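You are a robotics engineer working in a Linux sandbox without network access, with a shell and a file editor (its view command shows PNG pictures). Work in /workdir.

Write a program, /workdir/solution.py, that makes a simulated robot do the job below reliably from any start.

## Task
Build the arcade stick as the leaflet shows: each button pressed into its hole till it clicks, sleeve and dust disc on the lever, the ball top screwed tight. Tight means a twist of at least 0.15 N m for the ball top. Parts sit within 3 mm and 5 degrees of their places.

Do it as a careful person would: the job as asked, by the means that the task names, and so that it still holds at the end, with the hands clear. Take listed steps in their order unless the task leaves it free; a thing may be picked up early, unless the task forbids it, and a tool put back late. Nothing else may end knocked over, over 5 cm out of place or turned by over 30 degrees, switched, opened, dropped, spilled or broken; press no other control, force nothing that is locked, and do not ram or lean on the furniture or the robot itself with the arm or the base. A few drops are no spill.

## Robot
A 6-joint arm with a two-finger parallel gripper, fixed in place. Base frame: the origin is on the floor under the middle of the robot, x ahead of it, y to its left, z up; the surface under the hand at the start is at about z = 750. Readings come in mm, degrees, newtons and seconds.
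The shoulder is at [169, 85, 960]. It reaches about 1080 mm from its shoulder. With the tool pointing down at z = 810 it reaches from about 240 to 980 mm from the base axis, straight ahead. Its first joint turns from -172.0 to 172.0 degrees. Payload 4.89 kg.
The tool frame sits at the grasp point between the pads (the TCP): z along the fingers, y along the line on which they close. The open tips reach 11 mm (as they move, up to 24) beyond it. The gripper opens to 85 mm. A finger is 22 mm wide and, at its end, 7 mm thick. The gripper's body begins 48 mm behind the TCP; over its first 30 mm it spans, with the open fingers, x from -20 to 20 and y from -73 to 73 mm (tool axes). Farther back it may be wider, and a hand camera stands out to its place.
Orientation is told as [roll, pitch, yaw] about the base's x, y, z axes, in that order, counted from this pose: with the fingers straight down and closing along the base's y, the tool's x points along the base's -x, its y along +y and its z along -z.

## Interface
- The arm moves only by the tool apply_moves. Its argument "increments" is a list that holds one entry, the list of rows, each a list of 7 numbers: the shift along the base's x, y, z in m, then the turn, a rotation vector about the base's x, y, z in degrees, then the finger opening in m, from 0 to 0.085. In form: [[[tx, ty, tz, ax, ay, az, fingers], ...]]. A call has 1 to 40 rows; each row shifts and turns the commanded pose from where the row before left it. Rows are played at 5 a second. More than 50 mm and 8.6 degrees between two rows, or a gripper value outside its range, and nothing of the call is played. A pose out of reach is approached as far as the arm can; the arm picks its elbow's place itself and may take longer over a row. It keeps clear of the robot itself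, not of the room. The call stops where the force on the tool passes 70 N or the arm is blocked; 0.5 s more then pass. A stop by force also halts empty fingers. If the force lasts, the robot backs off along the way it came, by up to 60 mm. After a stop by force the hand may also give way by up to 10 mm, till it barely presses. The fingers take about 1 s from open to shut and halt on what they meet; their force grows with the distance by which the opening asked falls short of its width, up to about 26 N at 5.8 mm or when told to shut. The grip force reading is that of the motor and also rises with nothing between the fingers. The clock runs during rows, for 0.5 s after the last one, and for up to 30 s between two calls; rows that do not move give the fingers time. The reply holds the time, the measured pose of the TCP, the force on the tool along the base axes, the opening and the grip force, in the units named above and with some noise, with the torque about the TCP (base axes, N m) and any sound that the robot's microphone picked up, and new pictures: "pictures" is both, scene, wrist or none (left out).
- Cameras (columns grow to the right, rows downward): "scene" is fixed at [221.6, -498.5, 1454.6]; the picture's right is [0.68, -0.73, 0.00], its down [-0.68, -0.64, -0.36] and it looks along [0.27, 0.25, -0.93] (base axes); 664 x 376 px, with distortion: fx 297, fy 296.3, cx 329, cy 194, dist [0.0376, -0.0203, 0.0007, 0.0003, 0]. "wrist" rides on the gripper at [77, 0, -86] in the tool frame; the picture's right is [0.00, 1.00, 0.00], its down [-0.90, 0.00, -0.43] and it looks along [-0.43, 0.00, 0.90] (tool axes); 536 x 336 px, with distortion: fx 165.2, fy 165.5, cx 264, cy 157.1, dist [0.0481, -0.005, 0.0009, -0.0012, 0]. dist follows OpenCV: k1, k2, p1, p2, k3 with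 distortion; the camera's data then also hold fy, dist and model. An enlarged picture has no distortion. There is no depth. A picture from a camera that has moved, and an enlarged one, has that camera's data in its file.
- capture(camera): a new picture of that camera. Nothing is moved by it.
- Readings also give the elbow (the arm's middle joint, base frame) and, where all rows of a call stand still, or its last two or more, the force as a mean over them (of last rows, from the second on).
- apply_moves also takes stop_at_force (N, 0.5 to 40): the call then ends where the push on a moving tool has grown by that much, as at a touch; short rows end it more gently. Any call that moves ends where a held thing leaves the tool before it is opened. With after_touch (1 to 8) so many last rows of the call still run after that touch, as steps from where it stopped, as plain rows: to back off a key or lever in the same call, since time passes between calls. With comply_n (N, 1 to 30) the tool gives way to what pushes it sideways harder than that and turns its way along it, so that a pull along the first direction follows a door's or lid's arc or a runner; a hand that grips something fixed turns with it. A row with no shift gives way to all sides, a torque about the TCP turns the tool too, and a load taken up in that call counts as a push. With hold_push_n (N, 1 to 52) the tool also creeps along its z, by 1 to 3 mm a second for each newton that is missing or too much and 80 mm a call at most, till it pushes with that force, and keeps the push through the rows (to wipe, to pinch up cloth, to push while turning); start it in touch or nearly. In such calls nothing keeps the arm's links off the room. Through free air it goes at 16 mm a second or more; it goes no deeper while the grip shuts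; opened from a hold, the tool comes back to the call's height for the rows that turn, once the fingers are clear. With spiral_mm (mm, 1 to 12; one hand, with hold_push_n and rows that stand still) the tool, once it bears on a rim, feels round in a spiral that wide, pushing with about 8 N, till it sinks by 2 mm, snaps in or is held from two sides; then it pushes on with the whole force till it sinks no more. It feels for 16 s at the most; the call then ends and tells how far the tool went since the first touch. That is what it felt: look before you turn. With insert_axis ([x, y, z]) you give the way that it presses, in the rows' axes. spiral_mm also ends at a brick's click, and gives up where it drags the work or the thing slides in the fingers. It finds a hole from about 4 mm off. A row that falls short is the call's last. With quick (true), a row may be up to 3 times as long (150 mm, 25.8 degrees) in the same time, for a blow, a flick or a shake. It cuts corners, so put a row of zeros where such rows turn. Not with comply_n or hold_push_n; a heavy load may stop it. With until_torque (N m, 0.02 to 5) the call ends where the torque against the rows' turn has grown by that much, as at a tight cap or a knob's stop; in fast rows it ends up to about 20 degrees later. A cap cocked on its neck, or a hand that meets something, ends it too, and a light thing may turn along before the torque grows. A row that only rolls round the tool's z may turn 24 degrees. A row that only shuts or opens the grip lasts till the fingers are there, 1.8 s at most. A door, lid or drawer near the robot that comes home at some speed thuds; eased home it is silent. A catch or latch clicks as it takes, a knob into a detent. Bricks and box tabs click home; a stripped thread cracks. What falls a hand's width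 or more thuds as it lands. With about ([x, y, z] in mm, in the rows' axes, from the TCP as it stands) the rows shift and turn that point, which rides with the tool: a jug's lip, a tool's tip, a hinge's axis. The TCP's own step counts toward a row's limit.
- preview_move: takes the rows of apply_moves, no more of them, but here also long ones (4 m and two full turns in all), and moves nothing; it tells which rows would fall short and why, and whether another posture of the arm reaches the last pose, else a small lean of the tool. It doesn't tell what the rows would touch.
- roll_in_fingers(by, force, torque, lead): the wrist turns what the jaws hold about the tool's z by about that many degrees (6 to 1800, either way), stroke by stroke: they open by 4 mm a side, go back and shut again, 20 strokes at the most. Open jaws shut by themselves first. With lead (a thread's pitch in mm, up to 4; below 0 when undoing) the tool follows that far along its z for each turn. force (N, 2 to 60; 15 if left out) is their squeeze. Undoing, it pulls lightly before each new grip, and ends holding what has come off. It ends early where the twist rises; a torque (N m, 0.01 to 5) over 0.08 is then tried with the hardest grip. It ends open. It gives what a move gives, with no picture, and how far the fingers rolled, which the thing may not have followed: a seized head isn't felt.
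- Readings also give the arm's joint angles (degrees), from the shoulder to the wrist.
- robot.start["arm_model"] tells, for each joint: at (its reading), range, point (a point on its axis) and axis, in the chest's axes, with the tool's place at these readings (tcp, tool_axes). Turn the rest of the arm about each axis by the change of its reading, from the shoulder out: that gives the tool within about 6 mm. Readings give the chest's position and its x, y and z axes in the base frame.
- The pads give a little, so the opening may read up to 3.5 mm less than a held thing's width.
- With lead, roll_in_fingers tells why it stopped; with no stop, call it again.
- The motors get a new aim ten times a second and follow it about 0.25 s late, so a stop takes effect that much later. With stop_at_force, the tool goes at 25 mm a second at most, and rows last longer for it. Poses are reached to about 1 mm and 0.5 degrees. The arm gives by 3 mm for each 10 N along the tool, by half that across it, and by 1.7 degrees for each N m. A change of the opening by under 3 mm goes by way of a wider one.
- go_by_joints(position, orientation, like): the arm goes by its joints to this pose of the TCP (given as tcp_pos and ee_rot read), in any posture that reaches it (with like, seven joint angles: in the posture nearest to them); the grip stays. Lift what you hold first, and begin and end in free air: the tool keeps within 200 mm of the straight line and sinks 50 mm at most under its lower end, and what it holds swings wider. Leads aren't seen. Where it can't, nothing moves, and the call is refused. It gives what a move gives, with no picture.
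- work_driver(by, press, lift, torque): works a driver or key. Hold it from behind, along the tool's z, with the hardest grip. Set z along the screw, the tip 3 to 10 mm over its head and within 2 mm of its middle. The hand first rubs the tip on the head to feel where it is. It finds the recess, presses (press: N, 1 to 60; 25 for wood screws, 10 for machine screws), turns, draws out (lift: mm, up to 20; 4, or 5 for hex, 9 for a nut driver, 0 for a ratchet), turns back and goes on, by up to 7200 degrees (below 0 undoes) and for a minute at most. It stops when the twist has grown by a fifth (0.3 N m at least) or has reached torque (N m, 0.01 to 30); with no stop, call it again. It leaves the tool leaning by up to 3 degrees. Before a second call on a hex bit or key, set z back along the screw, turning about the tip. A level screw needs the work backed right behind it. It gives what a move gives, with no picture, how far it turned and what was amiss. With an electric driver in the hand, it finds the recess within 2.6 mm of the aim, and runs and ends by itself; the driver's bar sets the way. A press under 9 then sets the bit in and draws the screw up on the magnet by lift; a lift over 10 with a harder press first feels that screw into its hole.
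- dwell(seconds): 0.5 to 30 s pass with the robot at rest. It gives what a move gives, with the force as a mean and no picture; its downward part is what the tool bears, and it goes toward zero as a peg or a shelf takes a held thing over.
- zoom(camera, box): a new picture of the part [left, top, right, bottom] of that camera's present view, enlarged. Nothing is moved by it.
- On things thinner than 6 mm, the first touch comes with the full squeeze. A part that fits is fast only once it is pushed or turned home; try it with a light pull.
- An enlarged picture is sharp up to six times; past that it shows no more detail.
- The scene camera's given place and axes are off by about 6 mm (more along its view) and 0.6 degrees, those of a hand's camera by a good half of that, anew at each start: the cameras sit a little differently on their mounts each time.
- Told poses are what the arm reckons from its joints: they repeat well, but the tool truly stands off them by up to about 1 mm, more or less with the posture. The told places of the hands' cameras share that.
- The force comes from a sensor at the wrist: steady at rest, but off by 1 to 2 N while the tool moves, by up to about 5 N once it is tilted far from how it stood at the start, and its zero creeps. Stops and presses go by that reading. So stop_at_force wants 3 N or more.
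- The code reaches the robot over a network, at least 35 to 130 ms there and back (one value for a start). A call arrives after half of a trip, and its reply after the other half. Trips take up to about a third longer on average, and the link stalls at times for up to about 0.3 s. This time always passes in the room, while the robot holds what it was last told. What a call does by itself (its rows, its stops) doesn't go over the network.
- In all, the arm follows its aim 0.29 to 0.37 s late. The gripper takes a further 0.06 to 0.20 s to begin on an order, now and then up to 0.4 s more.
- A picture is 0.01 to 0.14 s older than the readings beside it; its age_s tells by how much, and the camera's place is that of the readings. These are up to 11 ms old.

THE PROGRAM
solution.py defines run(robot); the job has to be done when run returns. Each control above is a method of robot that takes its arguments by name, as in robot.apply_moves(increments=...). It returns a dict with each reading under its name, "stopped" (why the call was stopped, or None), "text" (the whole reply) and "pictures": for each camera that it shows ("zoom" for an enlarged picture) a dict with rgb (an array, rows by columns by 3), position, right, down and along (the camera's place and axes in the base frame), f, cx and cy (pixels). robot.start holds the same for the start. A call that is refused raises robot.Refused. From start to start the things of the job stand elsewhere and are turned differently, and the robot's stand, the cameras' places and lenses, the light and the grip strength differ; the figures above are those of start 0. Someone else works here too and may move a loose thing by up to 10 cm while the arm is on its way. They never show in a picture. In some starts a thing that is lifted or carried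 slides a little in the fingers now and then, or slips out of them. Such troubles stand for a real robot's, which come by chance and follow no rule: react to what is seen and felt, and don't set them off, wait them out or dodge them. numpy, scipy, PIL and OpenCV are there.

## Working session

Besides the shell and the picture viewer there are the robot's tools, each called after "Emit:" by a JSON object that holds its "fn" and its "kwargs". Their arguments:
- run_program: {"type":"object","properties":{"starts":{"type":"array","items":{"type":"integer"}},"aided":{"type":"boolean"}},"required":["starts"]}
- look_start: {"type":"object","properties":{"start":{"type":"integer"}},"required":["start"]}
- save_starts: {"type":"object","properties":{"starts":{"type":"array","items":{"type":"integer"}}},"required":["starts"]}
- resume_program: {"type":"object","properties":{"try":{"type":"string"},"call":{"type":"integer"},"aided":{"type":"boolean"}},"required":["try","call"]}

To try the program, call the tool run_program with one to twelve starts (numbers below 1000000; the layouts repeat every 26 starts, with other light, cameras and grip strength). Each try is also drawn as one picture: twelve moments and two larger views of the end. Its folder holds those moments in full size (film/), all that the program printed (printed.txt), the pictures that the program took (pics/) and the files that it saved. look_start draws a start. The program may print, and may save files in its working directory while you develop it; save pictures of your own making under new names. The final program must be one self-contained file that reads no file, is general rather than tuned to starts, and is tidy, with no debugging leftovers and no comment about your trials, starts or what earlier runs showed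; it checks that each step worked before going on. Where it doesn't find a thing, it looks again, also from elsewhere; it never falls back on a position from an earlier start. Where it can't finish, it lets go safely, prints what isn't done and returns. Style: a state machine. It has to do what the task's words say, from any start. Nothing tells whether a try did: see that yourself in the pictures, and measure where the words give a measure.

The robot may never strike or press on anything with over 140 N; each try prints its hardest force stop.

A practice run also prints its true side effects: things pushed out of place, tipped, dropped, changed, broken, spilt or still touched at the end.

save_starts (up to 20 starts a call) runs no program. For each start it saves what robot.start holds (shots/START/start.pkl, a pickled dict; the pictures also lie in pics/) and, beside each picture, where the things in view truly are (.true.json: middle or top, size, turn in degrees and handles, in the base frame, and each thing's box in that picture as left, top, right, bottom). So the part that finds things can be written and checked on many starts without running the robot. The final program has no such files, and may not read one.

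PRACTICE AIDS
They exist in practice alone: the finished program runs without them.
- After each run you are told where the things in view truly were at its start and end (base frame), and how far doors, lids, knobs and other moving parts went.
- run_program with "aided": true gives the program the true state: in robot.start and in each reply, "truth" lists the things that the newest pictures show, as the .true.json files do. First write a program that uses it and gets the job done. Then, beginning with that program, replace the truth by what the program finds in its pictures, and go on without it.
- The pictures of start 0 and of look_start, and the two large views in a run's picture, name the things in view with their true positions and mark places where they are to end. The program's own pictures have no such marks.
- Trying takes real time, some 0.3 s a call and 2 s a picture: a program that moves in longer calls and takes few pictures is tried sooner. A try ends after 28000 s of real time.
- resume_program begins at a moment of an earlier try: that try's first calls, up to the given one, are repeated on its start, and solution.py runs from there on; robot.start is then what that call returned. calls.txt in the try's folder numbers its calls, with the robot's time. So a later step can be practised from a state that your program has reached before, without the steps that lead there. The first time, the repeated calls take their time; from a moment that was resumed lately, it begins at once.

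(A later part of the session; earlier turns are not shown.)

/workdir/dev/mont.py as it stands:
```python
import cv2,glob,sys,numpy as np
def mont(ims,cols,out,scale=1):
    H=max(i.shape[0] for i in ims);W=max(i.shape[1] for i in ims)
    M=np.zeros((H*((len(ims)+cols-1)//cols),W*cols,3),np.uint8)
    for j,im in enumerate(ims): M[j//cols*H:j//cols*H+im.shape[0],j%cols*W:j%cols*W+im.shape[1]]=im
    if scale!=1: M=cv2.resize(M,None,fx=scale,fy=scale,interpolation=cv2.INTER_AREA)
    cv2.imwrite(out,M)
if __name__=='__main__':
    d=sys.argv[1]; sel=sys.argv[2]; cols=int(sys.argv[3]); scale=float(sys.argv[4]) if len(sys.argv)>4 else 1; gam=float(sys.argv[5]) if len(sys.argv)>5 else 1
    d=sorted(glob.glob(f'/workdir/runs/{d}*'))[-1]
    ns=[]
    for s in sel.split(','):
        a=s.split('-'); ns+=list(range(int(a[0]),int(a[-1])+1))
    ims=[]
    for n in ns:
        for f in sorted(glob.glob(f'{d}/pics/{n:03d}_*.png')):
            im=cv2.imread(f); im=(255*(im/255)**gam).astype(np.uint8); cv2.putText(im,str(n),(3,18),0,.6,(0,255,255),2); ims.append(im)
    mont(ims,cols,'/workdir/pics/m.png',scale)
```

View /workdir/pics/m.png

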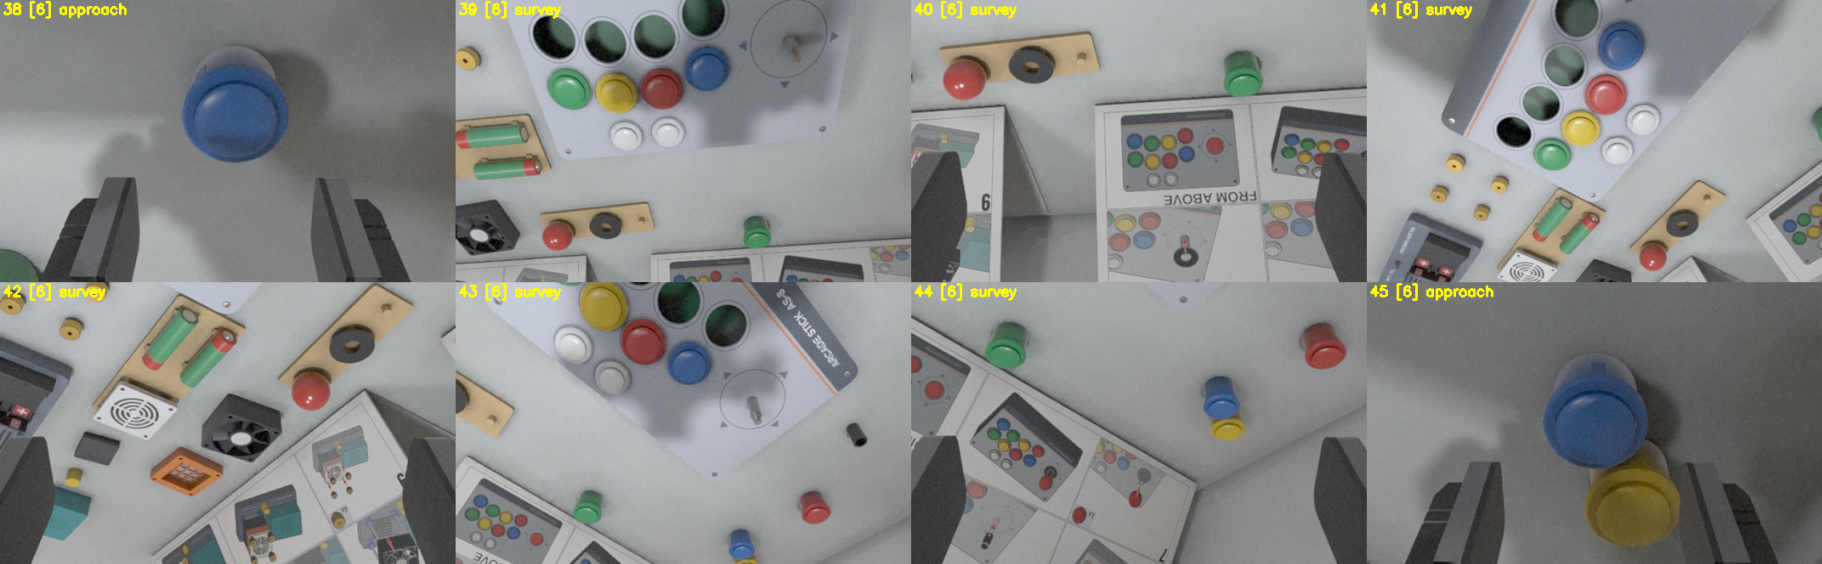

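```bash
cd /workdir && ls src dev && wc -l src/*.py && cat src/a_head.py src/b_arm.py src/c_view.py
```

```text
dev:
build.sh
cals.pkl
e1.py
e2.py
e3.py
e4.py
e5.py
lg.py
ml.py
mont.py
sol.py
t_cal.py
t_case.py
trace.py
vis0.py
xlib.py

src:
a_head.py
b_arm.py
c_view.py
d_case.py
e_parts.py
f_plan.py
g_job.py
   42 src/a_head.py
  158 src/b_arm.py
   80 src/c_view.py
  164 src/d_case.py
  218 src/e_parts.py
  164 src/f_plan.py
  426 src/g_job.py
 1252 total
"""Builds the arcade stick: buttons, lever sleeve, dust disc and ball top, in the leaflet's order.

Lengths are in mm, angles in degrees, forces in N; places are in the robot's base frame.
"""
import colorsys
from collections import Counter
from dataclasses import dataclass
from enum import Enum, auto

import cv2
import numpy as np
from scipy.ndimage import gaussian_filter1d, maximum_filter
from scipy.optimize import least_squares
from scipy.spatial import ConvexHull
from scipy.spatial.transform import Rotation

UP = np.array([0.0, 0.0, 1.0])
TABLE_Z = 750.0

# The case, in its own frame: x along it away from the lever, y towards the white buttons.
CASE_HALF = np.array([120.0, 80.0])
CASE_HEIGHT = 50.0
LEVER = np.array([-76.0, -4.0])
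LEVER_HEIGHT = 34.0
LEVER_RING = 27.0
STRIPE_Y = -58.0
SEAT = 1.7
BUTTON_TOP = 7.5
BALL_SEAT = 41.2
UPRIGHT = 12.0
TIGHT = 0.25

# The leaflet's steps: which part goes where.
STEPS = [
    ("white", (20, 60)), ("white", (56, 60)),
    ("green", (92, 15)), ("yellow", (56, 22)), ("red", (20, 22)), ("blue", (-16, 10)),
    ("blue", (92, -23)), ("green", (56, -16)), ("yellow", (20, -16)), ("red", (-16, -28)),
    ("sleeve", LEVER), ("disc", LEVER), ("ball", LEVER),
]
HOLES = np.array([place for _, place in STEPS[:10]], float)
HOLE_RADII = np.array([12.0] * 2 + [15.0] * 8)


# ---------------------------------------------------------------- geometry

def unit(v):
    return v / np.maximum(np.linalg.norm(v, axis=-1, keepdims=True), 1e-9)


def turn(vector):
    """The rotation matrix of a rotation vector in degrees."""
    return Rotation.from_rotvec(vector, degrees=True).as_matrix()


def heading(angle):
    a = np.radians(angle)
    return np.stack([np.cos(a), np.sin(a), np.zeros_like(a)], -1)


def bearing(v):
    return np.degrees(np.arctan2(v[..., 1], v[..., 0]))


def wrap(angle):
    return (angle + 180.0) % 360.0 - 180.0


def angle_between(a, b):
    return np.degrees(np.arccos(np.clip(np.sum(unit(a) * unit(b), -1), -1, 1)))


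def swing(a, b):
    """The shortest rotation vector that takes direction a to direction b."""
    return unit(np.cross(a, b)) * angle_between(a, b)


def at_height(point, z):
    return np.array([point[0], point[1], z], float)


def box_points(xs, ys, zs):
    return np.stack(np.meshgrid(xs, ys, zs), -1).reshape(-1, 3)


FINGERS_DOWN = np.diag([-1.0, 1.0, -1.0])


def attitude(yaw, lean=0.0):
    """Tool axes at a yaw, the fingers leaning towards that yaw about their closing line."""
    return turn(UP * yaw) @ turn([0.0, -lean, 0.0]) @ FINGERS_DOWN


def tilt_and_yaw(axes):
    tilt = swing(-UP, axes[:, 2])
    return tilt, bearing(-(turn(-tilt) @ axes)[:, 0])


# ---------------------------------------------------------------- the arm

def tip_length(opening):
    """How far the finger tips reach beyond the TCP."""
    return float(np.interp(opening, [0, 14, 33, 48, 60, 72, 85], [23.8, 24.2, 23, 21.1, 18.7, 15.4, 10.8]))


class Arm:
    """Moves the tool along straight lines and keeps the latest readings."""

    STRETCH = 0.978
    ROLL_LIMIT = 170.0

    def __init__(self, robot):
        self.robot = robot
        self.note(robot.start)
        self.opening = min(self.width, 85.0)
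        model = robot.start["arm_model"]
        point = np.array(model["point"]) + robot.start["chest position"]
        side = np.array(model["axis"][1])
        flat = point - np.outer((point - point[0]) @ side, side)
        self.shoulder = point[0]
        self.offset = (point[5] - point[0]) @ side
        self.span = np.linalg.norm(flat[3] - flat[1]) + np.linalg.norm(flat[4] - flat[3])
        self.wrist_link = np.linalg.norm(point[6, :2] - point[5, :2])
        self.hand_length = point[5, 2] - self.position[2]

    def note(self, reply):
        self.reply = reply
        self.position = np.array(reply["tcp_pos"], float)
        self.axes = Rotation.from_euler("xyz", reply["ee_rot"], degrees=True).as_matrix() @ FINGERS_DOWN
        self.width = reply["grip_width"]
        self.stopped = reply["stopped"]
        return reply

    def heard(self, *sounds):
        lines = [line for line in self.reply["text"].splitlines() if line.startswith("heard")]
        return any(sound in line for sound in sounds for line in lines)

    def posture(self, position, axes):
        """For tool poses: the share of its length that the arm is stretched to, and the last joint's angle."""
        x, z = axes[..., 0], axes[..., 2]
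        wrist = position - self.hand_length * z - self.shoulder
        distance = np.maximum(np.linalg.norm(wrist[..., :2], axis=-1), self.offset + 1)
        swivel = bearing(wrist) - np.degrees(np.arcsin(self.offset / distance))
        link = unit(np.cross(z, heading(swivel + 90)))
        forearm_end = wrist - self.wrist_link * link
        stretch = np.hypot(np.sum(forearm_end * heading(swivel), -1), forearm_end[..., 2]) / self.span
        roll = np.degrees(np.arctan2(np.sum(np.cross(x, link) * z, -1), -np.sum(link * x, -1)))
        return stretch, roll

    def reaches(self, position, axes):
        stretch, roll = self.posture(position, axes)
        return (stretch < self.STRETCH) & (stretch > 0.25) & (np.abs(roll) < self.ROLL_LIMIT)

    def outward(self, point):
        """The yaw at which the last joint stands in the middle of its range."""
        wrist = np.asarray(point)[:2] - self.shoulder[:2]
        return bearing(wrist) - np.degrees(np.arcsin(self.offset / max(np.linalg.norm(wrist), 200.0)))

    def _path(self, position, axes, step):
        (tilt0, yaw0), (tilt1, yaw1) = tilt_and_yaw(self.axes), tilt_and_yaw(axes)
        rolled = self.posture(position, axes)[1] - self.posture(self.position, self.axes)[1]
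        expected = wrap(self.outward(position) - self.outward(self.position)) - rolled
        yawed = expected + wrap(yaw1 - yaw0 - expected)
        angle = np.hypot(yawed, np.linalg.norm(tilt1 - tilt0))
        count = int(np.ceil(max(np.linalg.norm(position - self.position) / step, angle / 7.0, 1)))
        paces = np.ones(count) if count < 4 else np.r_[0.35, 0.7, np.ones(count - 2), 0.7, 0.35]
        shares = np.r_[0, np.cumsum(paces)] / paces.sum()
        return [(self.position + s * (position - self.position),
                 turn(tilt0 + s * (tilt1 - tilt0)) @ attitude(yaw0 + s * yawed)) for s in shares]

    def go(self, position=None, axes=None, opening=None, step=30.0, rest=0, **options):
        """Goes straight to a pose; tells whether it got there without being stopped."""
        position = self.position if position is None else np.asarray(position, float)
        axes = self.axes if axes is None else axes
        if opening is not None:
            self.opening = float(opening)
        path = self._path(position, axes, step)
        rows = [np.r_[(p1 - p0) / 1000, Rotation.from_matrix(a1 @ a0.T).as_rotvec(degrees=True)]
                for (p0, a0), (p1, a1) in zip(path, path[1:])] + [np.zeros(6)] * rest
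        rows = [row.tolist() + [self.opening / 1000] for row in rows]
        for first in range(0, len(rows), 40):
            self.note(self.robot.apply_moves(increments=[rows[first:first + 40]], **options))
            if self.stopped:
                return False
        return True

    def settle(self, position, axes):
        """Closes in on a nearby pose."""
        for _ in range(3):
            if np.linalg.norm(position - self.position) < 0.4 and angle_between(axes[:, 2], self.axes[:, 2]) < 0.4:
                break
            self.go(position, axes, step=10, rest=1)

    def feel(self, position, force=5.0, step=3.0, **options):
        """Goes slowly to a place; tells whether it touched something on the way."""
        return not self.go(position, step=step, stop_at_force=force, **options)

    def grip(self, opening):
        self.go(opening=opening)
        return self.width


# ---------------------------------------------------------------- cameras

class View:
    """A picture and its camera. The mount error is a shift and a turn in the camera's own axes."""

    def __init__(self, picture, mount_error=np.zeros(6), balance=1.0):
        self.rgb = picture["rgb"].astype(np.float32) * balance
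        self.size = np.array(self.rgb.shape[1::-1])
        self.focal = np.array([picture["f"], picture.get("fy", picture["f"])])
        self.middle = np.array([picture["cx"], picture["cy"]])
        self.dist = np.asarray(picture.get("dist", np.zeros(5)), float)
        self.told_place = np.asarray(picture["position"], float)
        self.told_axes = Rotation.from_matrix([picture["right"], picture["down"], picture["along"]]).as_matrix()
        self.correct(mount_error)

    def correct(self, mount_error):
        self.place = self.told_place + mount_error[:3] @ self.told_axes
        self.axes = turn(mount_error[3:]) @ self.told_axes

    def project(self, points):
        local = (points - self.place) @ self.axes.T
        flat = local[..., :2] / np.maximum(local[..., 2:], 1e-3)
        if self.dist.any():
            r2 = np.minimum(np.sum(flat ** 2, -1, keepdims=True), 5.0)
            flat = flat * (1 + self.dist[0] * r2 + self.dist[1] * r2 ** 2)
        return flat * self.focal + self.middle

    def rays(self, pixels):
        flat = seen = (pixels - self.middle) / self.focal
        for _ in range(5):
            r2 = np.sum(flat ** 2, -1, keepdims=True)
            flat = seen / (1 + self.dist[0] * r2 + self.dist[1] * r2 ** 2)
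        return unit(np.concatenate([flat, np.ones_like(flat[..., :1])], -1) @ self.axes)

    def on_level(self, pixels, z):
        rays = self.rays(pixels)
        return self.place + rays * (z - self.place[2]) / np.minimum(rays[..., 2:], -0.05)

    def shows(self, pixels, margin=2):
        return np.all((pixels >= margin) & (pixels <= self.size - 1 - margin), -1)

    def pixel_size(self, point):
        return float((point - self.place) @ self.axes[2] / self.focal[0])


def sample(image, pixels):
    grid = np.clip(pixels, -1e4, 1e4).astype(np.float32)
    return cv2.remap(image, grid[..., 0], grid[..., 1], cv2.INTER_LINEAR, borderMode=cv2.BORDER_REPLICATE)


class Eye:
    """The hand camera."""

    def __init__(self, robot, arm):
        self.robot, self.arm = robot, arm
        self.picture = robot.start["pictures"]["wrist"]
        view = View(self.picture)
        self.place = (view.place - arm.position) @ arm.axes
        self.axes = view.axes @ arm.axes
        self.mount_error = np.zeros(6)
        colours = view.rgb.reshape(-1, 3) + 1
        grey = np.median(colours[colours.min(1) > 0.6 * colours.max(1)], 0)
        self.balance = grey.mean() / grey

    def stand(self, target, axes, distance, off_axis=8.0):
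        """Where the TCP has to be for the camera to see the target from a distance, clear of the fingers."""
        sight = np.array([-np.sin(np.radians(off_axis)), 0.0, np.cos(np.radians(off_axis))])
        return target - axes @ (self.place + distance * sight)

    def look(self, target, height):
        """An enlarged picture round the target that is at least so many mm high."""
        right, down, along = self.axes @ self.arm.axes.T
        place = self.arm.position + self.arm.axes @ self.place
        whole = View(dict(self.picture, position=place, right=right, down=down, along=along), self.mount_error)
        half = whole.size / 2 * np.clip(height / whole.pixel_size(target) / whole.size[1], 1 / 6, 1)
        middle = np.clip(whole.project(target), half, whole.size - half)
        reply = self.robot.zoom(camera="wrist", box=np.r_[middle - half, middle + half].tolist())
        return View(reply["pictures"]["zoom"], self.mount_error, self.balance)
```

```bash
cd /workdir && cat src/d_case.py src/e_parts.py
```

```text
# ---------------------------------------------------------------- edges in pictures

@dataclass
class Edges:
    """Where a picture shows the lines that pass through some model points."""
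    pixels: np.ndarray
    normals: np.ndarray
    found: np.ndarray

    def misses(self, view, points):
        return np.sum((view.project(points) - self.pixels) * self.normals, -1)[self.found]


def find_edges(view, points, across, along, reach, kind):
    """Searches across model lines for a thin dark "line", a "rise" in brightness, or "any" change of colour."""
    pixels = view.project(points)
    tangents = unit(view.project(points + 0.1 * along) - pixels)
    normals = tangents[:, ::-1] * [1, -1]
    normals *= np.sign(np.sum((view.project(points + 0.1 * across) - pixels) * normals, -1, keepdims=True) + 1e-9)
    scale = view.pixel_size(points.mean(0))
    steps = np.arange(-int(2 * reach / scale) - 10, int(2 * reach / scale) + 11) / 2
    lines = pixels[:, None] + steps[:, None] * normals[:, None]
    image = view.rgb.astype(np.float32)
    strips = np.mean([sample(image, lines + side * tangents[:, None]) for side in (-2, -1, 0, 1, 2)], 0)
    strips = (strips + 12) / (strips.mean(1, keepdims=True) + 12) if kind == "any" else np.log(strips + 12)
    if kind == "line":
        grey = gaussian_filter1d(strips.mean(2), 1.5, axis=1)
        flank = int(np.clip(round(1.6 / scale), 4, 9))
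        depth = np.minimum(np.roll(grey, flank, 1), np.roll(grey, -flank, 1)) - grey
        response = np.where(depth > 0.01, gaussian_filter1d(grey, 1.5, axis=1, order=2), 0) * 12
    elif kind == "rise":
        response = gaussian_filter1d(strips.min(2), 2.5, axis=1, order=1) * 2
    else:
        response = np.linalg.norm(gaussian_filter1d(strips, 2.2, axis=1, order=1), axis=2) * 4
    peaks = (response >= np.roll(response, 1, 1)) & (response >= np.roll(response, -1, 1))
    peaks &= np.abs(steps) <= reach / scale
    nearness = np.exp(-0.7 * (steps * scale / reach) ** 2)
    best = np.argmax(np.where(peaks, np.minimum(response, 0.6) * nearness, -1), 1).clip(1, len(steps) - 2)
    left, top, right = (response[np.arange(len(best)), best + i] for i in (-1, 0, 1))
    shift = steps[best] + 0.25 * np.clip((right - left) / np.maximum(2 * top - left - right, 1e-6), -1, 1)
    hits = pixels + shift[:, None] * normals
    return Edges(hits, normals, peaks.any(1) & (top > 0.035) & view.shows(hits, 4))


def robust_fit(misses, start, scale):
    return least_squares(misses, start, loss="cauchy", f_scale=scale, max_nfev=30).x


class Plan:
    """A picture laid flat on a level: a map of it from above."""

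    def __init__(self, view, z, middle, half, cell):
        self.cell = cell
        xs, ys = (np.arange(m - h, m + h, cell) for m, h in zip(middle[:2], np.broadcast_to(half, 2)))
        self.points = np.stack([*np.meshgrid(xs, ys), np.full((len(ys), len(xs)), z)], -1)
        pixels = view.project(self.points)
        self.seen = view.shows(pixels) & ((self.points - view.place) @ view.axes[2] > 1)
        blur = np.clip(0.45 * cell / max(view.pixel_size(at_height(middle, z)), 0.01), 0.4, 3.0)
        self.rgb = sample(cv2.GaussianBlur(view.rgb.astype(np.float32), (0, 0), blur), pixels)

    def slopes(self, image, blur):
        smooth = cv2.GaussianBlur(np.log(image + 12), (0, 0), blur)
        seen = self.seen if image.ndim == 2 else self.seen[..., None]
        return [np.gradient(smooth, axis=axis) * seen for axis in (1, 0)]

    def gather(self, fields, offsets, weights):
        """For each place, the mean of the weighted fields at the given offsets from it."""
        cells = np.rint(offsets[:, :2] / self.cell).astype(int)
        half = np.abs(cells).max()
        total = 0
        for image, weight in zip(fields, weights):
            kernel = np.zeros((2 * half + 1, 2 * half + 1), np.float32)
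            np.add.at(kernel, (cells[:, 1] + half, cells[:, 0] + half), weight / len(cells))
            total = total + cv2.filter2D(image.astype(np.float32), -1, kernel, borderType=cv2.BORDER_CONSTANT)
        return total


# ---------------------------------------------------------------- the case

def ring(middle, radius, count, height=0.0):
    """Points of a level circle and their outward directions, side by side."""
    outward = heading(np.arange(count) * 360.0 / count)
    return np.hstack([at_height(middle, height) + radius * outward, outward])


STRIPE = np.array([[x, STRIPE_Y, 0, 0, 1, 0] for x in np.arange(-112.0, 113, 4)])


def case_marks(filled, fine):
    """The panel's marks as (points and directions, kind of edge), with buttons in the first so many holes."""
    holes = list(zip(HOLES, HOLE_RADII))
    lever = ring(LEVER, LEVER_RING, 64)
    empty = [ring(place, radius + 2.5 * fine, 40) for place, radius in holes[filled:]]
    if not fine:
        rims = [ring(place, radius + 1.5, 40, 1.5) for place, radius in holes[2:filled]]
        return [(lever, "line"), (np.vstack(empty + rims + [STRIPE]), "rise")]
    marks = [(np.vstack(empty + [lever]), "line"), (STRIPE, "rise")]
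    tops = [ring(place, radius - 2.6, 30, SEAT + 4.7) for place, radius in holes[:filled]]
    return marks + [(np.vstack(tops), "any")] if tops else marks


def on_case(pose, marks):
    """Takes marks to the base frame. A case's pose is x, y, the panel's z, and yaw."""
    axes = turn(UP * pose[3])
    return pose[:3] + marks[:, :3] @ axes.T, marks[:, 3:] @ axes.T


def case_point(pose, place, height=0.0):
    return pose[:3] + turn(UP * pose[3]) @ at_height(place, height)


def search_case(view, z, middle, half):
    """The pose at which the pattern of holes fits a picture best, and how well (0 to 1)."""
    plan = Plan(view, z, middle, half, 2.5)
    dx, dy = plan.slopes(plan.rgb.min(2), 1.0)
    strength = np.hypot(dx, dy) + 0.05
    marks = np.vstack([ring(place, radius, 24) for place, radius in zip(HOLES, HOLE_RADII)] + [STRIPE])
    best = (-1.0, None)
    for yaw in np.arange(0.0, 360.0, 3.0):
        offsets, outward = on_case(np.array([0, 0, 0, yaw]), marks)
        score = plan.gather([dx / strength, dy / strength], offsets, outward.T[:2])
        cell = np.unravel_index(score.argmax(), score.shape)
        if score[cell] > best[0]:
            best = (float(score[cell]), np.r_[plan.points[cell], yaw])
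    return best


def case_edges(view, pose, filled, reach):
    sightings = []
    for marks, kind in case_marks(filled, fine=reach < 2):
        points, across = on_case(pose, marks)
        sightings.append((marks, find_edges(view, points, across, np.cross(UP, across), reach, kind)))
    return sightings


def case_misses(view, pose, sightings):
    return np.concatenate([edges.misses(view, on_case(pose, marks)[0]) for marks, edges in sightings])


def fit_case(view, pose, filled, height_play=0.3):
    """Refines the case's pose in a picture. Returns the pose, the marks seen and the share of them that agree."""
    scale, z = view.pixel_size(pose[:3]), pose[2]
    for reach in (6.0, 3.0, 1.3, 0.9):
        sightings = case_edges(view, pose, filled, reach)
        pose = robust_fit(lambda p: np.r_[case_misses(view, p, sightings) * scale, (p[2] - z) / height_play * 0.1],
                          pose, reach / 6)
    shown = sum(view.shows(view.project(on_case(pose, marks)[0]), 4).sum() for marks, _ in sightings)
    agreeing = np.sum(np.abs(case_misses(view, pose, sightings)) * scale < 0.3)
    return pose, sightings, agreeing / max(shown, 80)


def calibrate(shots, pose):
    """The hand camera's mount error and the case's pose that explain all (view, marks seen), and the worst misfit."""
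    def misses(values):
        for view, sightings in shots:
            view.correct(values[:6])
            yield case_misses(view, values[6:], sightings) * view.pixel_size(values[6:9])

    spread = np.array([4, 4, 4, 0.5, 0.5, 0.5])
    values = least_squares(lambda v: np.concatenate([*misses(v), v[:6] / spread]), np.r_[np.zeros(6), pose],
                           loss="soft_l1", f_scale=0.5).x
    return values[:6], values[6:], max(np.median(np.abs(miss)) for miss in misses(values))


# ---------------------------------------------------------------- the loose parts

@dataclass(frozen=True)
class Shape:
    """A part as a stack of drums (radius, bottom, top) along its axis, counted from where it is gripped."""
    drums: tuple
    foot: float
    radius: float
    grip_depth: float
    bore: float = 0.0

    def rise(self, tilt):
        """How far its highest point is over its middle."""
        up, across = np.cos(np.radians(tilt)), np.sin(np.radians(tilt))
        return max((max(bottom * up, top * up) + radius * across for radius, bottom, top in self.drums), default=self.radius)


BUTTON = Shape(((14.6, -23.7, -1.7), (16.5, -1.7, 0.8), (12.4, 0.8, 4.7)), foot=25.7, radius=16.5, grip_depth=8.0)
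SMALL_BUTTON = Shape(((11.6, -20.6, -1.7), (13.55, -1.7, 1.0), (9.4, 1.0, 4.7)), foot=22.7, radius=13.5, grip_depth=7.0)
SLEEVE = Shape(((6.75, -12.5, 12.1),), foot=12.5, radius=6.75, grip_depth=5.0, bore=4.7)
DISC = Shape(((18.95, -1.0, 1.0),), foot=1.0, radius=19.0, grip_depth=5.0, bore=7.3)
BALL = Shape((), foot=16.2, radius=17.35, grip_depth=9.0)
SHAPES = dict(white=SMALL_BUTTON, red=BUTTON, yellow=BUTTON, green=BUTTON, blue=BUTTON,
              sleeve=SLEEVE, disc=DISC, ball=BALL)
COLOURS = dict(sleeve="black", disc="black", ball="red")
HUES = dict(red=2.0, yellow=46.0, green=137.0, blue=219.0)
HOLDER_LEVELS = {SLEEVE: 5.0, DISC: 13.0, BALL: 5.0}


@dataclass(eq=False)
class Part:
    kind: str
    middle: np.ndarray
    axis: np.ndarray
    share: float = 1.0

    @property
    def shape(self):
        return SHAPES[self.kind]

    @property
    def tilt(self):
        return angle_between(self.axis, UP)


def square_to(axis):
    first = unit(np.cross(axis, UP if abs(axis[2]) < 0.9 else [1.0, 0.0, 0.0]))
    return first, np.cross(axis, first)


def circle(middle, axis, radius, spacing):
    """Points of a circle and its tangents there."""
    first, second = square_to(axis)
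    angles = np.linspace(0, 2 * np.pi, int(2 * np.pi * radius / spacing), endpoint=False)[:, None]
    outward = np.cos(angles) * first + np.sin(angles) * second
    return middle + radius * outward, np.cross(axis, outward)


def outline(shape, middle, axis, camera, spacing=1.5):
    """The edges of a part that a camera sees, as points and tangents."""
    sight = unit(camera - middle)
    if shape is BALL:
        near = shape.radius / np.linalg.norm(camera - middle)
        return circle(middle + sight * shape.radius * near, sight, shape.radius * np.sqrt(1 - near ** 2), spacing)
    lines = []
    side = unit(np.cross(axis, sight))
    for radius, bottom, top in shape.drums:
        for level in (bottom, top):
            lines.append(circle(middle + level * axis, axis, radius, spacing))
            if shape.bore:
                lines.append(circle(middle + level * axis, axis, shape.bore, spacing))
        levels = np.arange(bottom + 2, top - 1, spacing / max(np.linalg.norm(np.cross(axis, sight)), 0.01))[:, None]
        for sign in (-1, 1):
            lines.append((middle + levels * axis + sign * radius * side, np.tile(axis, (len(levels), 1))))
    points, tangents = (np.vstack(part) for part in zip(*lines))
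    onward = points[:, None] - middle + unit(camera - points)[:, None] * np.geomspace(0.4, 36, 22)[:, None]
    levels = onward @ axis
    radii = np.linalg.norm(onward - levels[..., None] * axis, axis=-1)
    hidden = np.zeros(len(points), bool)
    for radius, bottom, top in shape.drums:
        inside = (radii < radius - 0.05) & (radii > shape.bore + 0.05) & (levels > bottom - 0.01) & (levels < top + 0.01)
        hidden |= inside.any(1)
    return points[~hidden], tangents[~hidden]


def edge_field(view, blur):
    """The direction of the edges at each pixel as a doubled angle; faint where they are lost in the grain."""
    smooth = cv2.GaussianBlur(np.log(view.rgb + 12), (0, 0), blur)
    dy, dx = np.gradient(smooth, axis=(0, 1))
    xx, yy, xy = (dx * dx).sum(2), (dy * dy).sum(2), (dx * dy).sum(2)
    power = xx + yy + 4 * np.median(xx + yy) + 1e-6
    return (xx - yy) / power, 2 * xy / power


def match_outline(view, fields, shape, middle, axis, reach, least=0.4):
    """Slides a part's outline over the picture. Returns the places where it fits, each with how well (0 to 1)."""
    points, tangents = outline(shape, middle, axis, view.place)
    centre = view.project(middle)
    pixels = view.project(points)
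    angles = 2 * np.radians(bearing(view.project(points + 0.1 * tangents) - pixels) + 90)
    offsets = np.rint(pixels - centre).astype(int)
    half, span = np.abs(offsets).max(), int(reach / view.pixel_size(middle)) + 2
    corner = np.rint(centre).astype(int) - span - half
    size = 2 * (span + half) + 1
    score = 0
    for image, weights in zip(fields, (np.cos(angles), np.sin(angles))):
        kernel = np.zeros((2 * half + 1, 2 * half + 1), np.float32)
        np.add.at(kernel, (offsets[:, 1] + half, offsets[:, 0] + half), weights / len(weights))
        patch = cv2.warpAffine(image, np.c_[np.eye(2), -corner].astype(float), (size, size), flags=cv2.INTER_NEAREST)
        score = score + cv2.matchTemplate(patch, kernel, cv2.TM_CCORR)
    rows, columns = np.nonzero((score >= least) & (score == maximum_filter(score, half)))
    places = view.on_level(corner + half + np.c_[columns, rows], middle[2])
    return list(zip(score[rows, columns].tolist(), places))


def fit_outline(view, shape, middle, axis, shifts, turns=(), reaches=(2.0, 1.0, 0.6)):
    """Refines a part's pose. Shifts (mm) and turns (degrees) are the ways it may be off, each as long as is likely.

    Returns its middle, its axis and the share of its outline that the picture confirms.
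    """
    shifts, turns = np.reshape(shifts, (-1, 3)), np.reshape(turns, (-1, 3))
    scale = view.pixel_size(middle)
    values = np.zeros(len(shifts) + len(turns))

    def posed(values):
        return middle + values[:len(shifts)] @ shifts, turn(values[len(shifts):] @ turns)

    for reach in reaches:
        place, rotation = posed(values)
        points, tangents = outline(shape, place, rotation @ axis, view.place, 1.0)
        edges = find_edges(view, points, points - place, tangents, max(reach, 1.5 * scale), "any")
        local = (points - place) @ rotation

        def misses(values):
            place, rotation = posed(values)
            return edges.misses(view, place + local @ rotation.T) * scale

        values = robust_fit(lambda v: np.r_[misses(v), 0.3 * v], values, max(reach / 3, 0.5 * scale))
    place, rotation = posed(values)
    return place, rotation @ axis, np.sum(np.abs(misses(values)) < max(0.3, 0.8 * scale)) / len(points)



def kind_by_colour(view, shape, middle, axis):
    """Which of the kit's parts of that shape has the colour that a picture shows there, if any."""
    def mean(points):
        return np.median(sample(view.rgb, view.project(points)[None])[0], 0) + 1.0

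    sight = unit(view.place - middle)
    if shape.drums and axis @ sight > 0.4:
        radius, _, top = shape.drums[-1]
        own = mean(circle(middle + top * axis, axis, (radius + shape.bore) / 2, 1.0)[0])
    else:
        own = mean(circle(middle, sight, 0.5 * shape.radius, 1.0)[0])
    brightness = own.mean() / mean(circle(middle, sight, shape.radius + 16, 3.0)[0]).mean()
    hue, saturation, _ = colorsys.rgb_to_hsv(*own)
    fits = {name: saturation > 0.42 and abs(wrap(360 * hue - known)) < 16 for name, known in HUES.items()}
    fits.update(white=saturation < 0.25 and brightness > 0.65, black=saturation < 0.35 and brightness < 0.8)
    return next((kind for kind in SHAPES if SHAPES[kind] is shape and fits[COLOURS.get(kind, kind)]), None)


def identify(view, shape, middle, axis):
    """The part that rests near a place, if its colour and outline are those of one of the kit's."""
    kind = kind_by_colour(view, shape, middle, axis)
    if kind is None:
        return None
    shifts = [[5.0, 0, 0], [0, 5.0, 0], unit(view.place - middle) * (5.0 if shape in HOLDER_LEVELS else 0.5)]
    fitted, axis, share = fit_outline(view, shape, middle, axis, shifts)
    if share < (0.7 if shape is BALL else 0.5):
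        return None
    return Part(kind, view.on_level(view.project(fitted), middle[2]), axis, share)


def sift(parts):
    """Keeps the likeliest of the parts seen at one place. A red button also fits the ball's plain outline."""
    kept = []
    for part in sorted(filter(None, parts), key=lambda part: 0.35 * (part.shape is BALL) - part.share):
        if all(np.linalg.norm((part.middle - other.middle)[:2]) > part.shape.radius + other.shape.radius - 4
               for other in kept):
            kept.append(part)
    return kept


def find_standing(view, floor, wanted, places=None, reach=None):
    """The parts that stand on a floor near some places, or anywhere in a picture where they are wanted."""
    fields = edge_field(view, np.clip(0.5 / view.pixel_size(view.on_level(view.size / 2, floor)), 1.0, 2.0))
    tiles = box_points(np.arange(34.0, view.size[0], 67), np.arange(34.0, view.size[1], 67), [0])[:, :2]
    parts = []
    for shape in (BUTTON, SMALL_BUTTON, SLEEVE, DISC, BALL):
        level = floor + shape.foot + (HOLDER_LEVELS[DISC] if shape is DISC else 0)
        for place in view.on_level(tiles, level) if places is None else places:
            place = at_height(place, level)
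            if np.linalg.norm(place - view.place) > 750:
                continue
            for _, middle in match_outline(view, fields, shape, place, UP, reach or 35 * view.pixel_size(place), 0.5):
                if wanted(middle) and view.shows(view.project(middle), 8):
                    parts.append(identify(view, shape, middle, UP))
    return sift(parts)


def find_thread(view, middle):
    """The ball's axis, away from the brass ring round its thread, if the picture shows that ring."""
    sight = unit(view.place - middle)
    first, second = square_to(sight)
    flat = box_points(np.arange(-1, 1.01, 0.03), np.arange(-1, 1.01, 0.03), [0])[:, :2]
    flat = flat[np.linalg.norm(flat, axis=1) < 0.95]
    ways = flat @ [first, second] + np.sqrt(1 - np.sum(flat ** 2, 1, keepdims=True)) * sight
    red, green, blue = np.moveaxis(cv2.GaussianBlur(view.rgb, (0, 0), 1.0), 2, 0)
    brass = ((green - blue > 0.25 * red) & (green > 0.62 * red) & (green < 0.95 * red)).astype(np.float32)
    across = unit(np.cross(ways, first + 0.01 * second))
    angles = np.linspace(0, 2 * np.pi, 24, endpoint=False)[:, None, None]
    outward = np.cos(angles) * across + np.sin(angles) * np.cross(ways, across)
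    ring_share, bore_share, shell_share = (
        sample(brass, view.project(middle + BALL.foot * ways + radius * outward)).mean(0) for radius in (3.8, 1.5, 6.2))
    score = ring_share - shell_share - 0.3 * bore_share
    best = score > max(score.max() - 0.1, 0.4)
    return -unit(ways[best].mean(0)) if best.any() else None
```

```bash
cd /workdir && cat src/f_plan.py; cat dev/trace.py dev/build.sh dev/lg.py
```

```text
# ---------------------------------------------------------------- keeping the hand clear

def hand_outline(opening):
    """Points on the outside of the fingers, the gripper, its camera and the wrist, in tool axes."""
    half, tip = opening / 2, tip_length(opening)
    finger = np.vstack([
        box_points([-11, -4, 4, 11], [half, half + 7.5], [tip, tip - 6]),
        box_points([-11, 0, 11], [half, half + 13], [tip - 14, tip - 26, tip - 38]),
        box_points([-14, 0, 14], [half + 18, half + 31], [tip - 42]),
        box_points([-18, 18], [half + 30, max(half + 30, 66)], [-55, -75, -95])])
    round_parts = [heading(np.arange(0, 360, 30.0)) * radius + UP * z
                   for radius, z in ((38, -80), (38, -130), (42, -190), (45, -280))]
    return np.vstack([finger, finger * [1, -1, 1], box_points([-20, 20], [-20, 0, 20], [-48]),
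                      box_points([-56], [-20, 20], [-78, -128]),
                      box_points([65, 82, 99], [-17, 0, 17], [-80, -120])] + round_parts)



@dataclass
class Hold:
    """A held part's middle and axis in tool axes."""
    point: np.ndarray
    axis: np.ndarray


def upright_lean(axis):
    """The lean of the tool at which an axis, given in tool axes, points up."""
    return np.degrees(np.arctan2(-axis[..., 0], -axis[..., 2]))


def open_width(shape):
    return 2 * shape.radius + 12


class Bench:
    """What is known of the work place, and the choice of hand poses that keep clear of it."""

    LEANS = (0, 8, -8, 15, -15, 22, -22, 29, -29, 36, -36, -43, -50)

    def __init__(self, arm):
        self.arm = arm
        self.case = None
        self.parts = []
        self.done = 0
        self.area = []
        self.holder = None
        self.bumps = []

    @property
    def panel(self):
        return self.case[2]

    @property
    def table(self):
        return self.panel - CASE_HEIGHT

    @property
    def carry_height(self):
        return self.panel + LEVER_HEIGHT + 52

    @property
    def filled(self):
        return min(self.done, len(HOLES))

    def beside_case(self, points, margin):
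        local = (points - self.case[:3]) @ turn(UP * self.case[3])
        return np.any(np.abs(local[..., :2]) > CASE_HALF + margin, -1)

    def outside(self, points):
        """How far points lie outside the area between the robot, the case and the parts; walls may stand there."""
        corners = [case_point(self.case, CASE_HALF * side) for side in ((1, 1), (1, -1), (-1, 1), (-1, -1))]
        sides = ConvexHull(np.array(self.area + corners + [self.arm.shoulder])[:, :2]).equations
        return np.max(points[..., :2] @ sides[:, :2].T + sides[:, 2], -1)

    def posts(self, without):
        """All that stands up from the table and the case, as (place, radius, top)."""
        posts = [(case_point(self.case, LEVER), 7.0, self.panel + LEVER_HEIGHT)] + self.bumps
        for place, radius in zip(HOLES[:self.filled], HOLE_RADII):
            middle = case_point(self.case, place)
            posts += [(middle, radius + 1.5, self.panel + 3), (middle, radius - 2.6, self.panel + BUTTON_TOP)]
        for part in self.parts:
            if part is not without:
                lying = part.tilt > 10 and part.shape is not BALL
                posts.append((part.middle, part.shape.radius + 12 * lying, part.middle[2] + part.shape.rise(part.tilt)))
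        return posts

    def ground(self, points, margin, without=None):
        """The height of what stands under points, or within a margin of them."""
        height = np.where(self.beside_case(points, margin), self.table, self.panel)
        for place, radius, top in self.posts(without):
            near = np.hypot(points[..., 0] - place[0], points[..., 1] - place[1]) < radius + margin
            height = np.where(near, np.maximum(height, top), height)
        return height

    def strain(self, positions, axes, opening, without=None):
        """How awkward tool poses are; infinite where they are out of reach or the hand would hit something."""
        lifted = np.c_[positions[:, :2], np.full(len(positions), self.carry_height)]
        usable = self.arm.reaches(positions, axes) & self.arm.reaches(lifted, axes)
        hand = hand_outline(opening)
        points = positions[usable, None] + hand @ axes[usable].transpose(0, 2, 1)
        heights = points[..., 2] - self.table
        overhang = np.max(self.outside(points) - np.minimum(18 + 0.45 * heights, 44), 1, initial=0)
        lowest = heights[:, hand[:, 2] < -15].min(1, initial=32)
        cost = (overhang / 12) ** 2 + (32 - lowest) / 3 + (self.arm.posture(positions, axes)[1][usable] / 150) ** 2
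        for margin, price in ((1.5, np.inf), (3.5, 6.0), (7.0, 1.5)):
            clash = np.any(points[..., 2] < self.ground(points, margin, without) + 0.4, 1)
            cost += np.where(clash, price, 0)
        costs = np.full(len(positions), np.inf)
        costs[usable] = cost
        return costs

    def plan_grasp(self, part):
        """The best way to take a part: its cost, the tool's axes and the part's place between the fingers."""
        leans = (0,) if part.shape is BALL and part.tilt < UPRIGHT else self.LEANS
        yaws = bearing(part.axis) + np.arange(0.0, 360.0, 6.0)
        axes = np.array([attitude(yaw, lean) for lean in leans for yaw in yaws])
        now, later = upright_lean(UP @ axes), upright_lean(part.axis @ axes)
        feasible = np.clip(later, min(self.LEANS), max(self.LEANS))
        slant = (np.sin(np.radians(now)) + np.sin(np.radians(feasible))) / 2
        depth = tip_length(2 * part.shape.radius) - part.shape.grip_depth * (1 - 0.3 * np.abs(np.sin(np.radians(now))))
        points = np.c_[9.5 * slant, np.zeros(len(axes)), depth]
        positions = part.middle - np.einsum("nij,nj->ni", axes, points)
        askew = np.degrees(np.arcsin(np.abs(part.axis @ axes)[:, 1]))
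        costs = (self.strain(positions, axes, open_width(part.shape), part) + (now / 15) ** 2
                 + np.abs(later - feasible) / 3 + (askew / (12 if part.shape is BALL else 3)) ** 2)
        best = costs.argmin()
        return costs[best], axes[best], points[best]

    def plan_setting(self, hold, target, opening, axes):
        """The best turn about the upright of the tool's axes for bringing a held point down to a target.

        Returns its cost, the axes, and how far over the target the point has to stay for the fingers to be clear.
        """
        axes = turn(UP * np.arange(0.0, 360.0, 10.0)[:, None]) @ axes
        positions = target - axes @ hold
        points = positions[:, None] + hand_outline(opening) @ axes.transpose(0, 2, 1)
        lifts = np.max(self.ground(points, 3.6) + 1.5 - points[..., 2], 1, initial=0)
        costs = self.strain(positions + lifts[:, None] * UP, axes, opening) + lifts / 2
        best = costs.argmin()
        return costs[best], axes[best], lifts[best]

    def turning_place(self, position, axes):
        """The nearest place on the way to the case where the hand has room to turn."""
        hub = at_height(self.case, position[2])
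        for share in np.linspace(0, 1, 9):
            place = position + share * (hub - position)
            upright = attitude(self.arm.outward(place))
            if self.outside(place) < -55 and self.arm.reaches(place + 30 * heading(self.arm.outward(place)), upright):
                break
        return place if self.arm.reaches(place, axes) else position

    def free_places(self):
        """Places on the table that lie well inside the work area and away from everything in it, best first."""
        area = np.array(self.area)
        grid = box_points(*(np.arange(low, high, 15.0) for low, high in zip(area.min(0)[:2], area.max(0)[:2])), [self.table])
        sides = ConvexHull(area[:, :2]).equations
        room = np.minimum(-self.outside(grid), 45 - np.max(grid[:, :2] @ sides[:, :2].T + sides[:, 2], 1) * 3)
        for place, radius, _ in self.posts(None) + [(self.holder, 65.0, 0)] * (self.holder is not None):
            room = np.minimum(room, np.linalg.norm((grid - place)[:, :2], axis=1) - radius)
        local = np.abs((grid - self.case[:3]) @ turn(UP * self.case[3]))[:, :2]
        room = np.minimum(room, np.linalg.norm(np.maximum(local - CASE_HALF, 0), axis=1))
        room -= np.maximum(np.linalg.norm((grid - self.arm.shoulder)[:, :2], axis=1) - 680, 0) / 2
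        return grid[np.argsort(-room)]


# ======== development tracing (not part of the final program)
import time as _time, pickle as _pickle
np.set_printoptions(precision=2, suppress=True, linewidth=220)
_LOG=[]; _N=[0]; _JOB=[None]
def _short(x):
    if isinstance(x,Part): return f"{x.kind}{x.middle.round(1)}t{x.tilt:.0f}s{x.share:.2f}"
    if isinstance(x,(list,tuple)): return '['+', '.join(_short(y) for y in x)+']'
    if isinstance(x,float): return f"{x:.2f}"
    if isinstance(x,np.ndarray) and x.shape==(3,3): 
        t,y=tilt_and_yaw(x); return f"yaw{y:.0f}lean{upright_lean(UP@x):.0f}"
    return str(x)
class _Proxy:
    def __init__(s,r): s._r=r; s.start=r.start; s.Refused=r.Refused
    def __getattr__(s,n):
        f=getattr(s._r,n)
        def g(**k):
            try: r=f(**k)
            except s.Refused as e: print('   REFUSED',n,e); raise
            _N[0]+=1
            h=[l for l in r['text'].splitlines() if l.startswith('heard')]
            if r.get('stopped') or h or n=='roll_in_fingers': print(f"   #{_N[0]} {n} p={np.array(r['tcp_pos'])} w={r['grip_width']} F={r['contact_force']} T={r['wrist_torque']} {r.get('stopped')} {h}")
            if n=='zoom':
                a=_JOB[0].arm; p=dict(r['pictures']['zoom']); p['rgb']=cv2.imencode('.png',p['rgb'])[1]
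                _LOG.append(dict(n=_N[0],pic=p,p=a.position.copy(),R=a.axes.copy(),w=a.width,state=_ST[0],done=_JOB[0].bench.done,case=_JOB[0].bench.case,hold=_JOB[0].hold and (_JOB[0].hold.point.copy(),_JOB[0].hold.axis.copy()),e=_JOB[0].eye.mount_error,bal=_JOB[0].eye.balance,truth=r.get('truth')))
            return r
        return g
_ST=['']
def _wrap_state(name):
    f=getattr(Job,name)
    def g(self):
        _JOB[0]=self; _ST[0]=name; b=self.bench
        print(f"[{b.done}] {name} #{_N[0]} t={self.arm.reply['time']:.0f} pic={len(_LOG)}")
        r=f(self)
        if name=='survey': print('   ',_short(b.parts))
        if name=='find_case': print('   ',b.case)
        if name=='calibrate': print('   ',self.eye.mount_error,b.case)
        if name=='approach' and r is State.GRASP: print('   ',_short(self.part),_short(self.plan))
        if name in('grasp','align') and self.hold: print('    hold',self.hold.point,self.hold.axis,'w',self.arm.width,_short(self.plan))
        if name=='study_ball': print('   ',_short(self.part),self.part.axis)
        if name=='lower': print('    case',b.case)
        return r
    setattr(Job,name,g)
for _s in State:
    if hasattr(Job,_s.name.lower()): _wrap_state(_s.name.lower())
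def _wrap_fn(name,states,fmt):
    f=globals()[name]
    def g(*a,**k):
        r=f(*a,**k)
        if _ST[0] in states: print('     ',name,fmt(a,r))
        return r
    globals()[name]=g
_wrap_fn('fit_case',('align','find_case','check','inspect'),lambda a,r:f"d={r[0]-a[1]} share={r[2]:.2f}")
_wrap_fn('search_case',('find_case','calibrate'),lambda a,r:_short(r))
_wrap_fn('calibrate',('calibrate',),lambda a,r:_short(r[2]))
_wrap_fn('fit_outline',('align','check','inspect'),lambda a,r:f"d={(r[0]-a[2])@_JOB[0].arm.axes} turn={swing(a[3],r[1])@_JOB[0].arm.axes} share={r[2]:.2f}")
_run=run
def run(robot):
    try: _run(_Proxy(robot))
    finally:
        _pickle.dump(_LOG,open('log.pkl','wb'))
        print('END done',_JOB[0].bench.done,'calls',_N[0],'pics',len(_LOG),'t',_JOB[0].arm.reply['time'])
        for _ in range(25): print()
#!/bin/bash
cd /workdir; cat src/*.py > dev/sol.py; python3 -m pyflakes dev/sol.py 2>/dev/null
if [ "$1" = t ]; then cat dev/sol.py dev/trace.py > solution.py; fi
if [ "$1" = f ]; then cp dev/sol.py solution.py; fi
import sys,glob,pickle,cv2,numpy as np
sys.path.insert(0,'/workdir/dev')
from sol import *
from mont import mont
np.set_printoptions(precision=2,suppress=True,linewidth=200)
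def load(run):
    d=sorted(glob.glob(f'/workdir/runs/{run}'))[-1]
    L=pickle.load(open(d+'/log.pkl','rb'))
    for i,l in enumerate(L):
        l['pic']['rgb']=cv2.imdecode(l['pic']['rgb'],1); l['i']=i
    return L
def view(l): return View(l['pic'],l['e'],l['bal'])
def show(l,pts=None,S=1,gamma=.6,txt=''):
    v=view(l); im=(255*np.clip(v.rgb[...,::-1]/255,0,1)**gamma).astype(np.uint8).copy()
    if S!=1: im=cv2.resize(im,None,fx=S,fy=S,interpolation=cv2.INTER_CUBIC)
    if pts is not None:
        for q in v.project(pts): cv2.circle(im,tuple(np.rint((q+.5)*S-.5).astype(int)),1 if S>1 else 0,(255,0,255),-1)
    cv2.putText(im,f"{l['i']} [{l['done']}] {l['state']} {txt}",(3,16),0,.55,(0,255,255),2); return im
if __name__=='__main__':
    L=load(sys.argv[1]); ns=[]
    for s in sys.argv[2].split(','):
        a=s.split('-'); ns+=list(range(int(a[0]),int(a[-1])+1))
    mont([show(L[n]) for n in ns if n<len(L)],int(sys.argv[3]),'/workdir/pics/m.png',float(sys.argv[4]) if len(sys.argv)>4 else 1)
```

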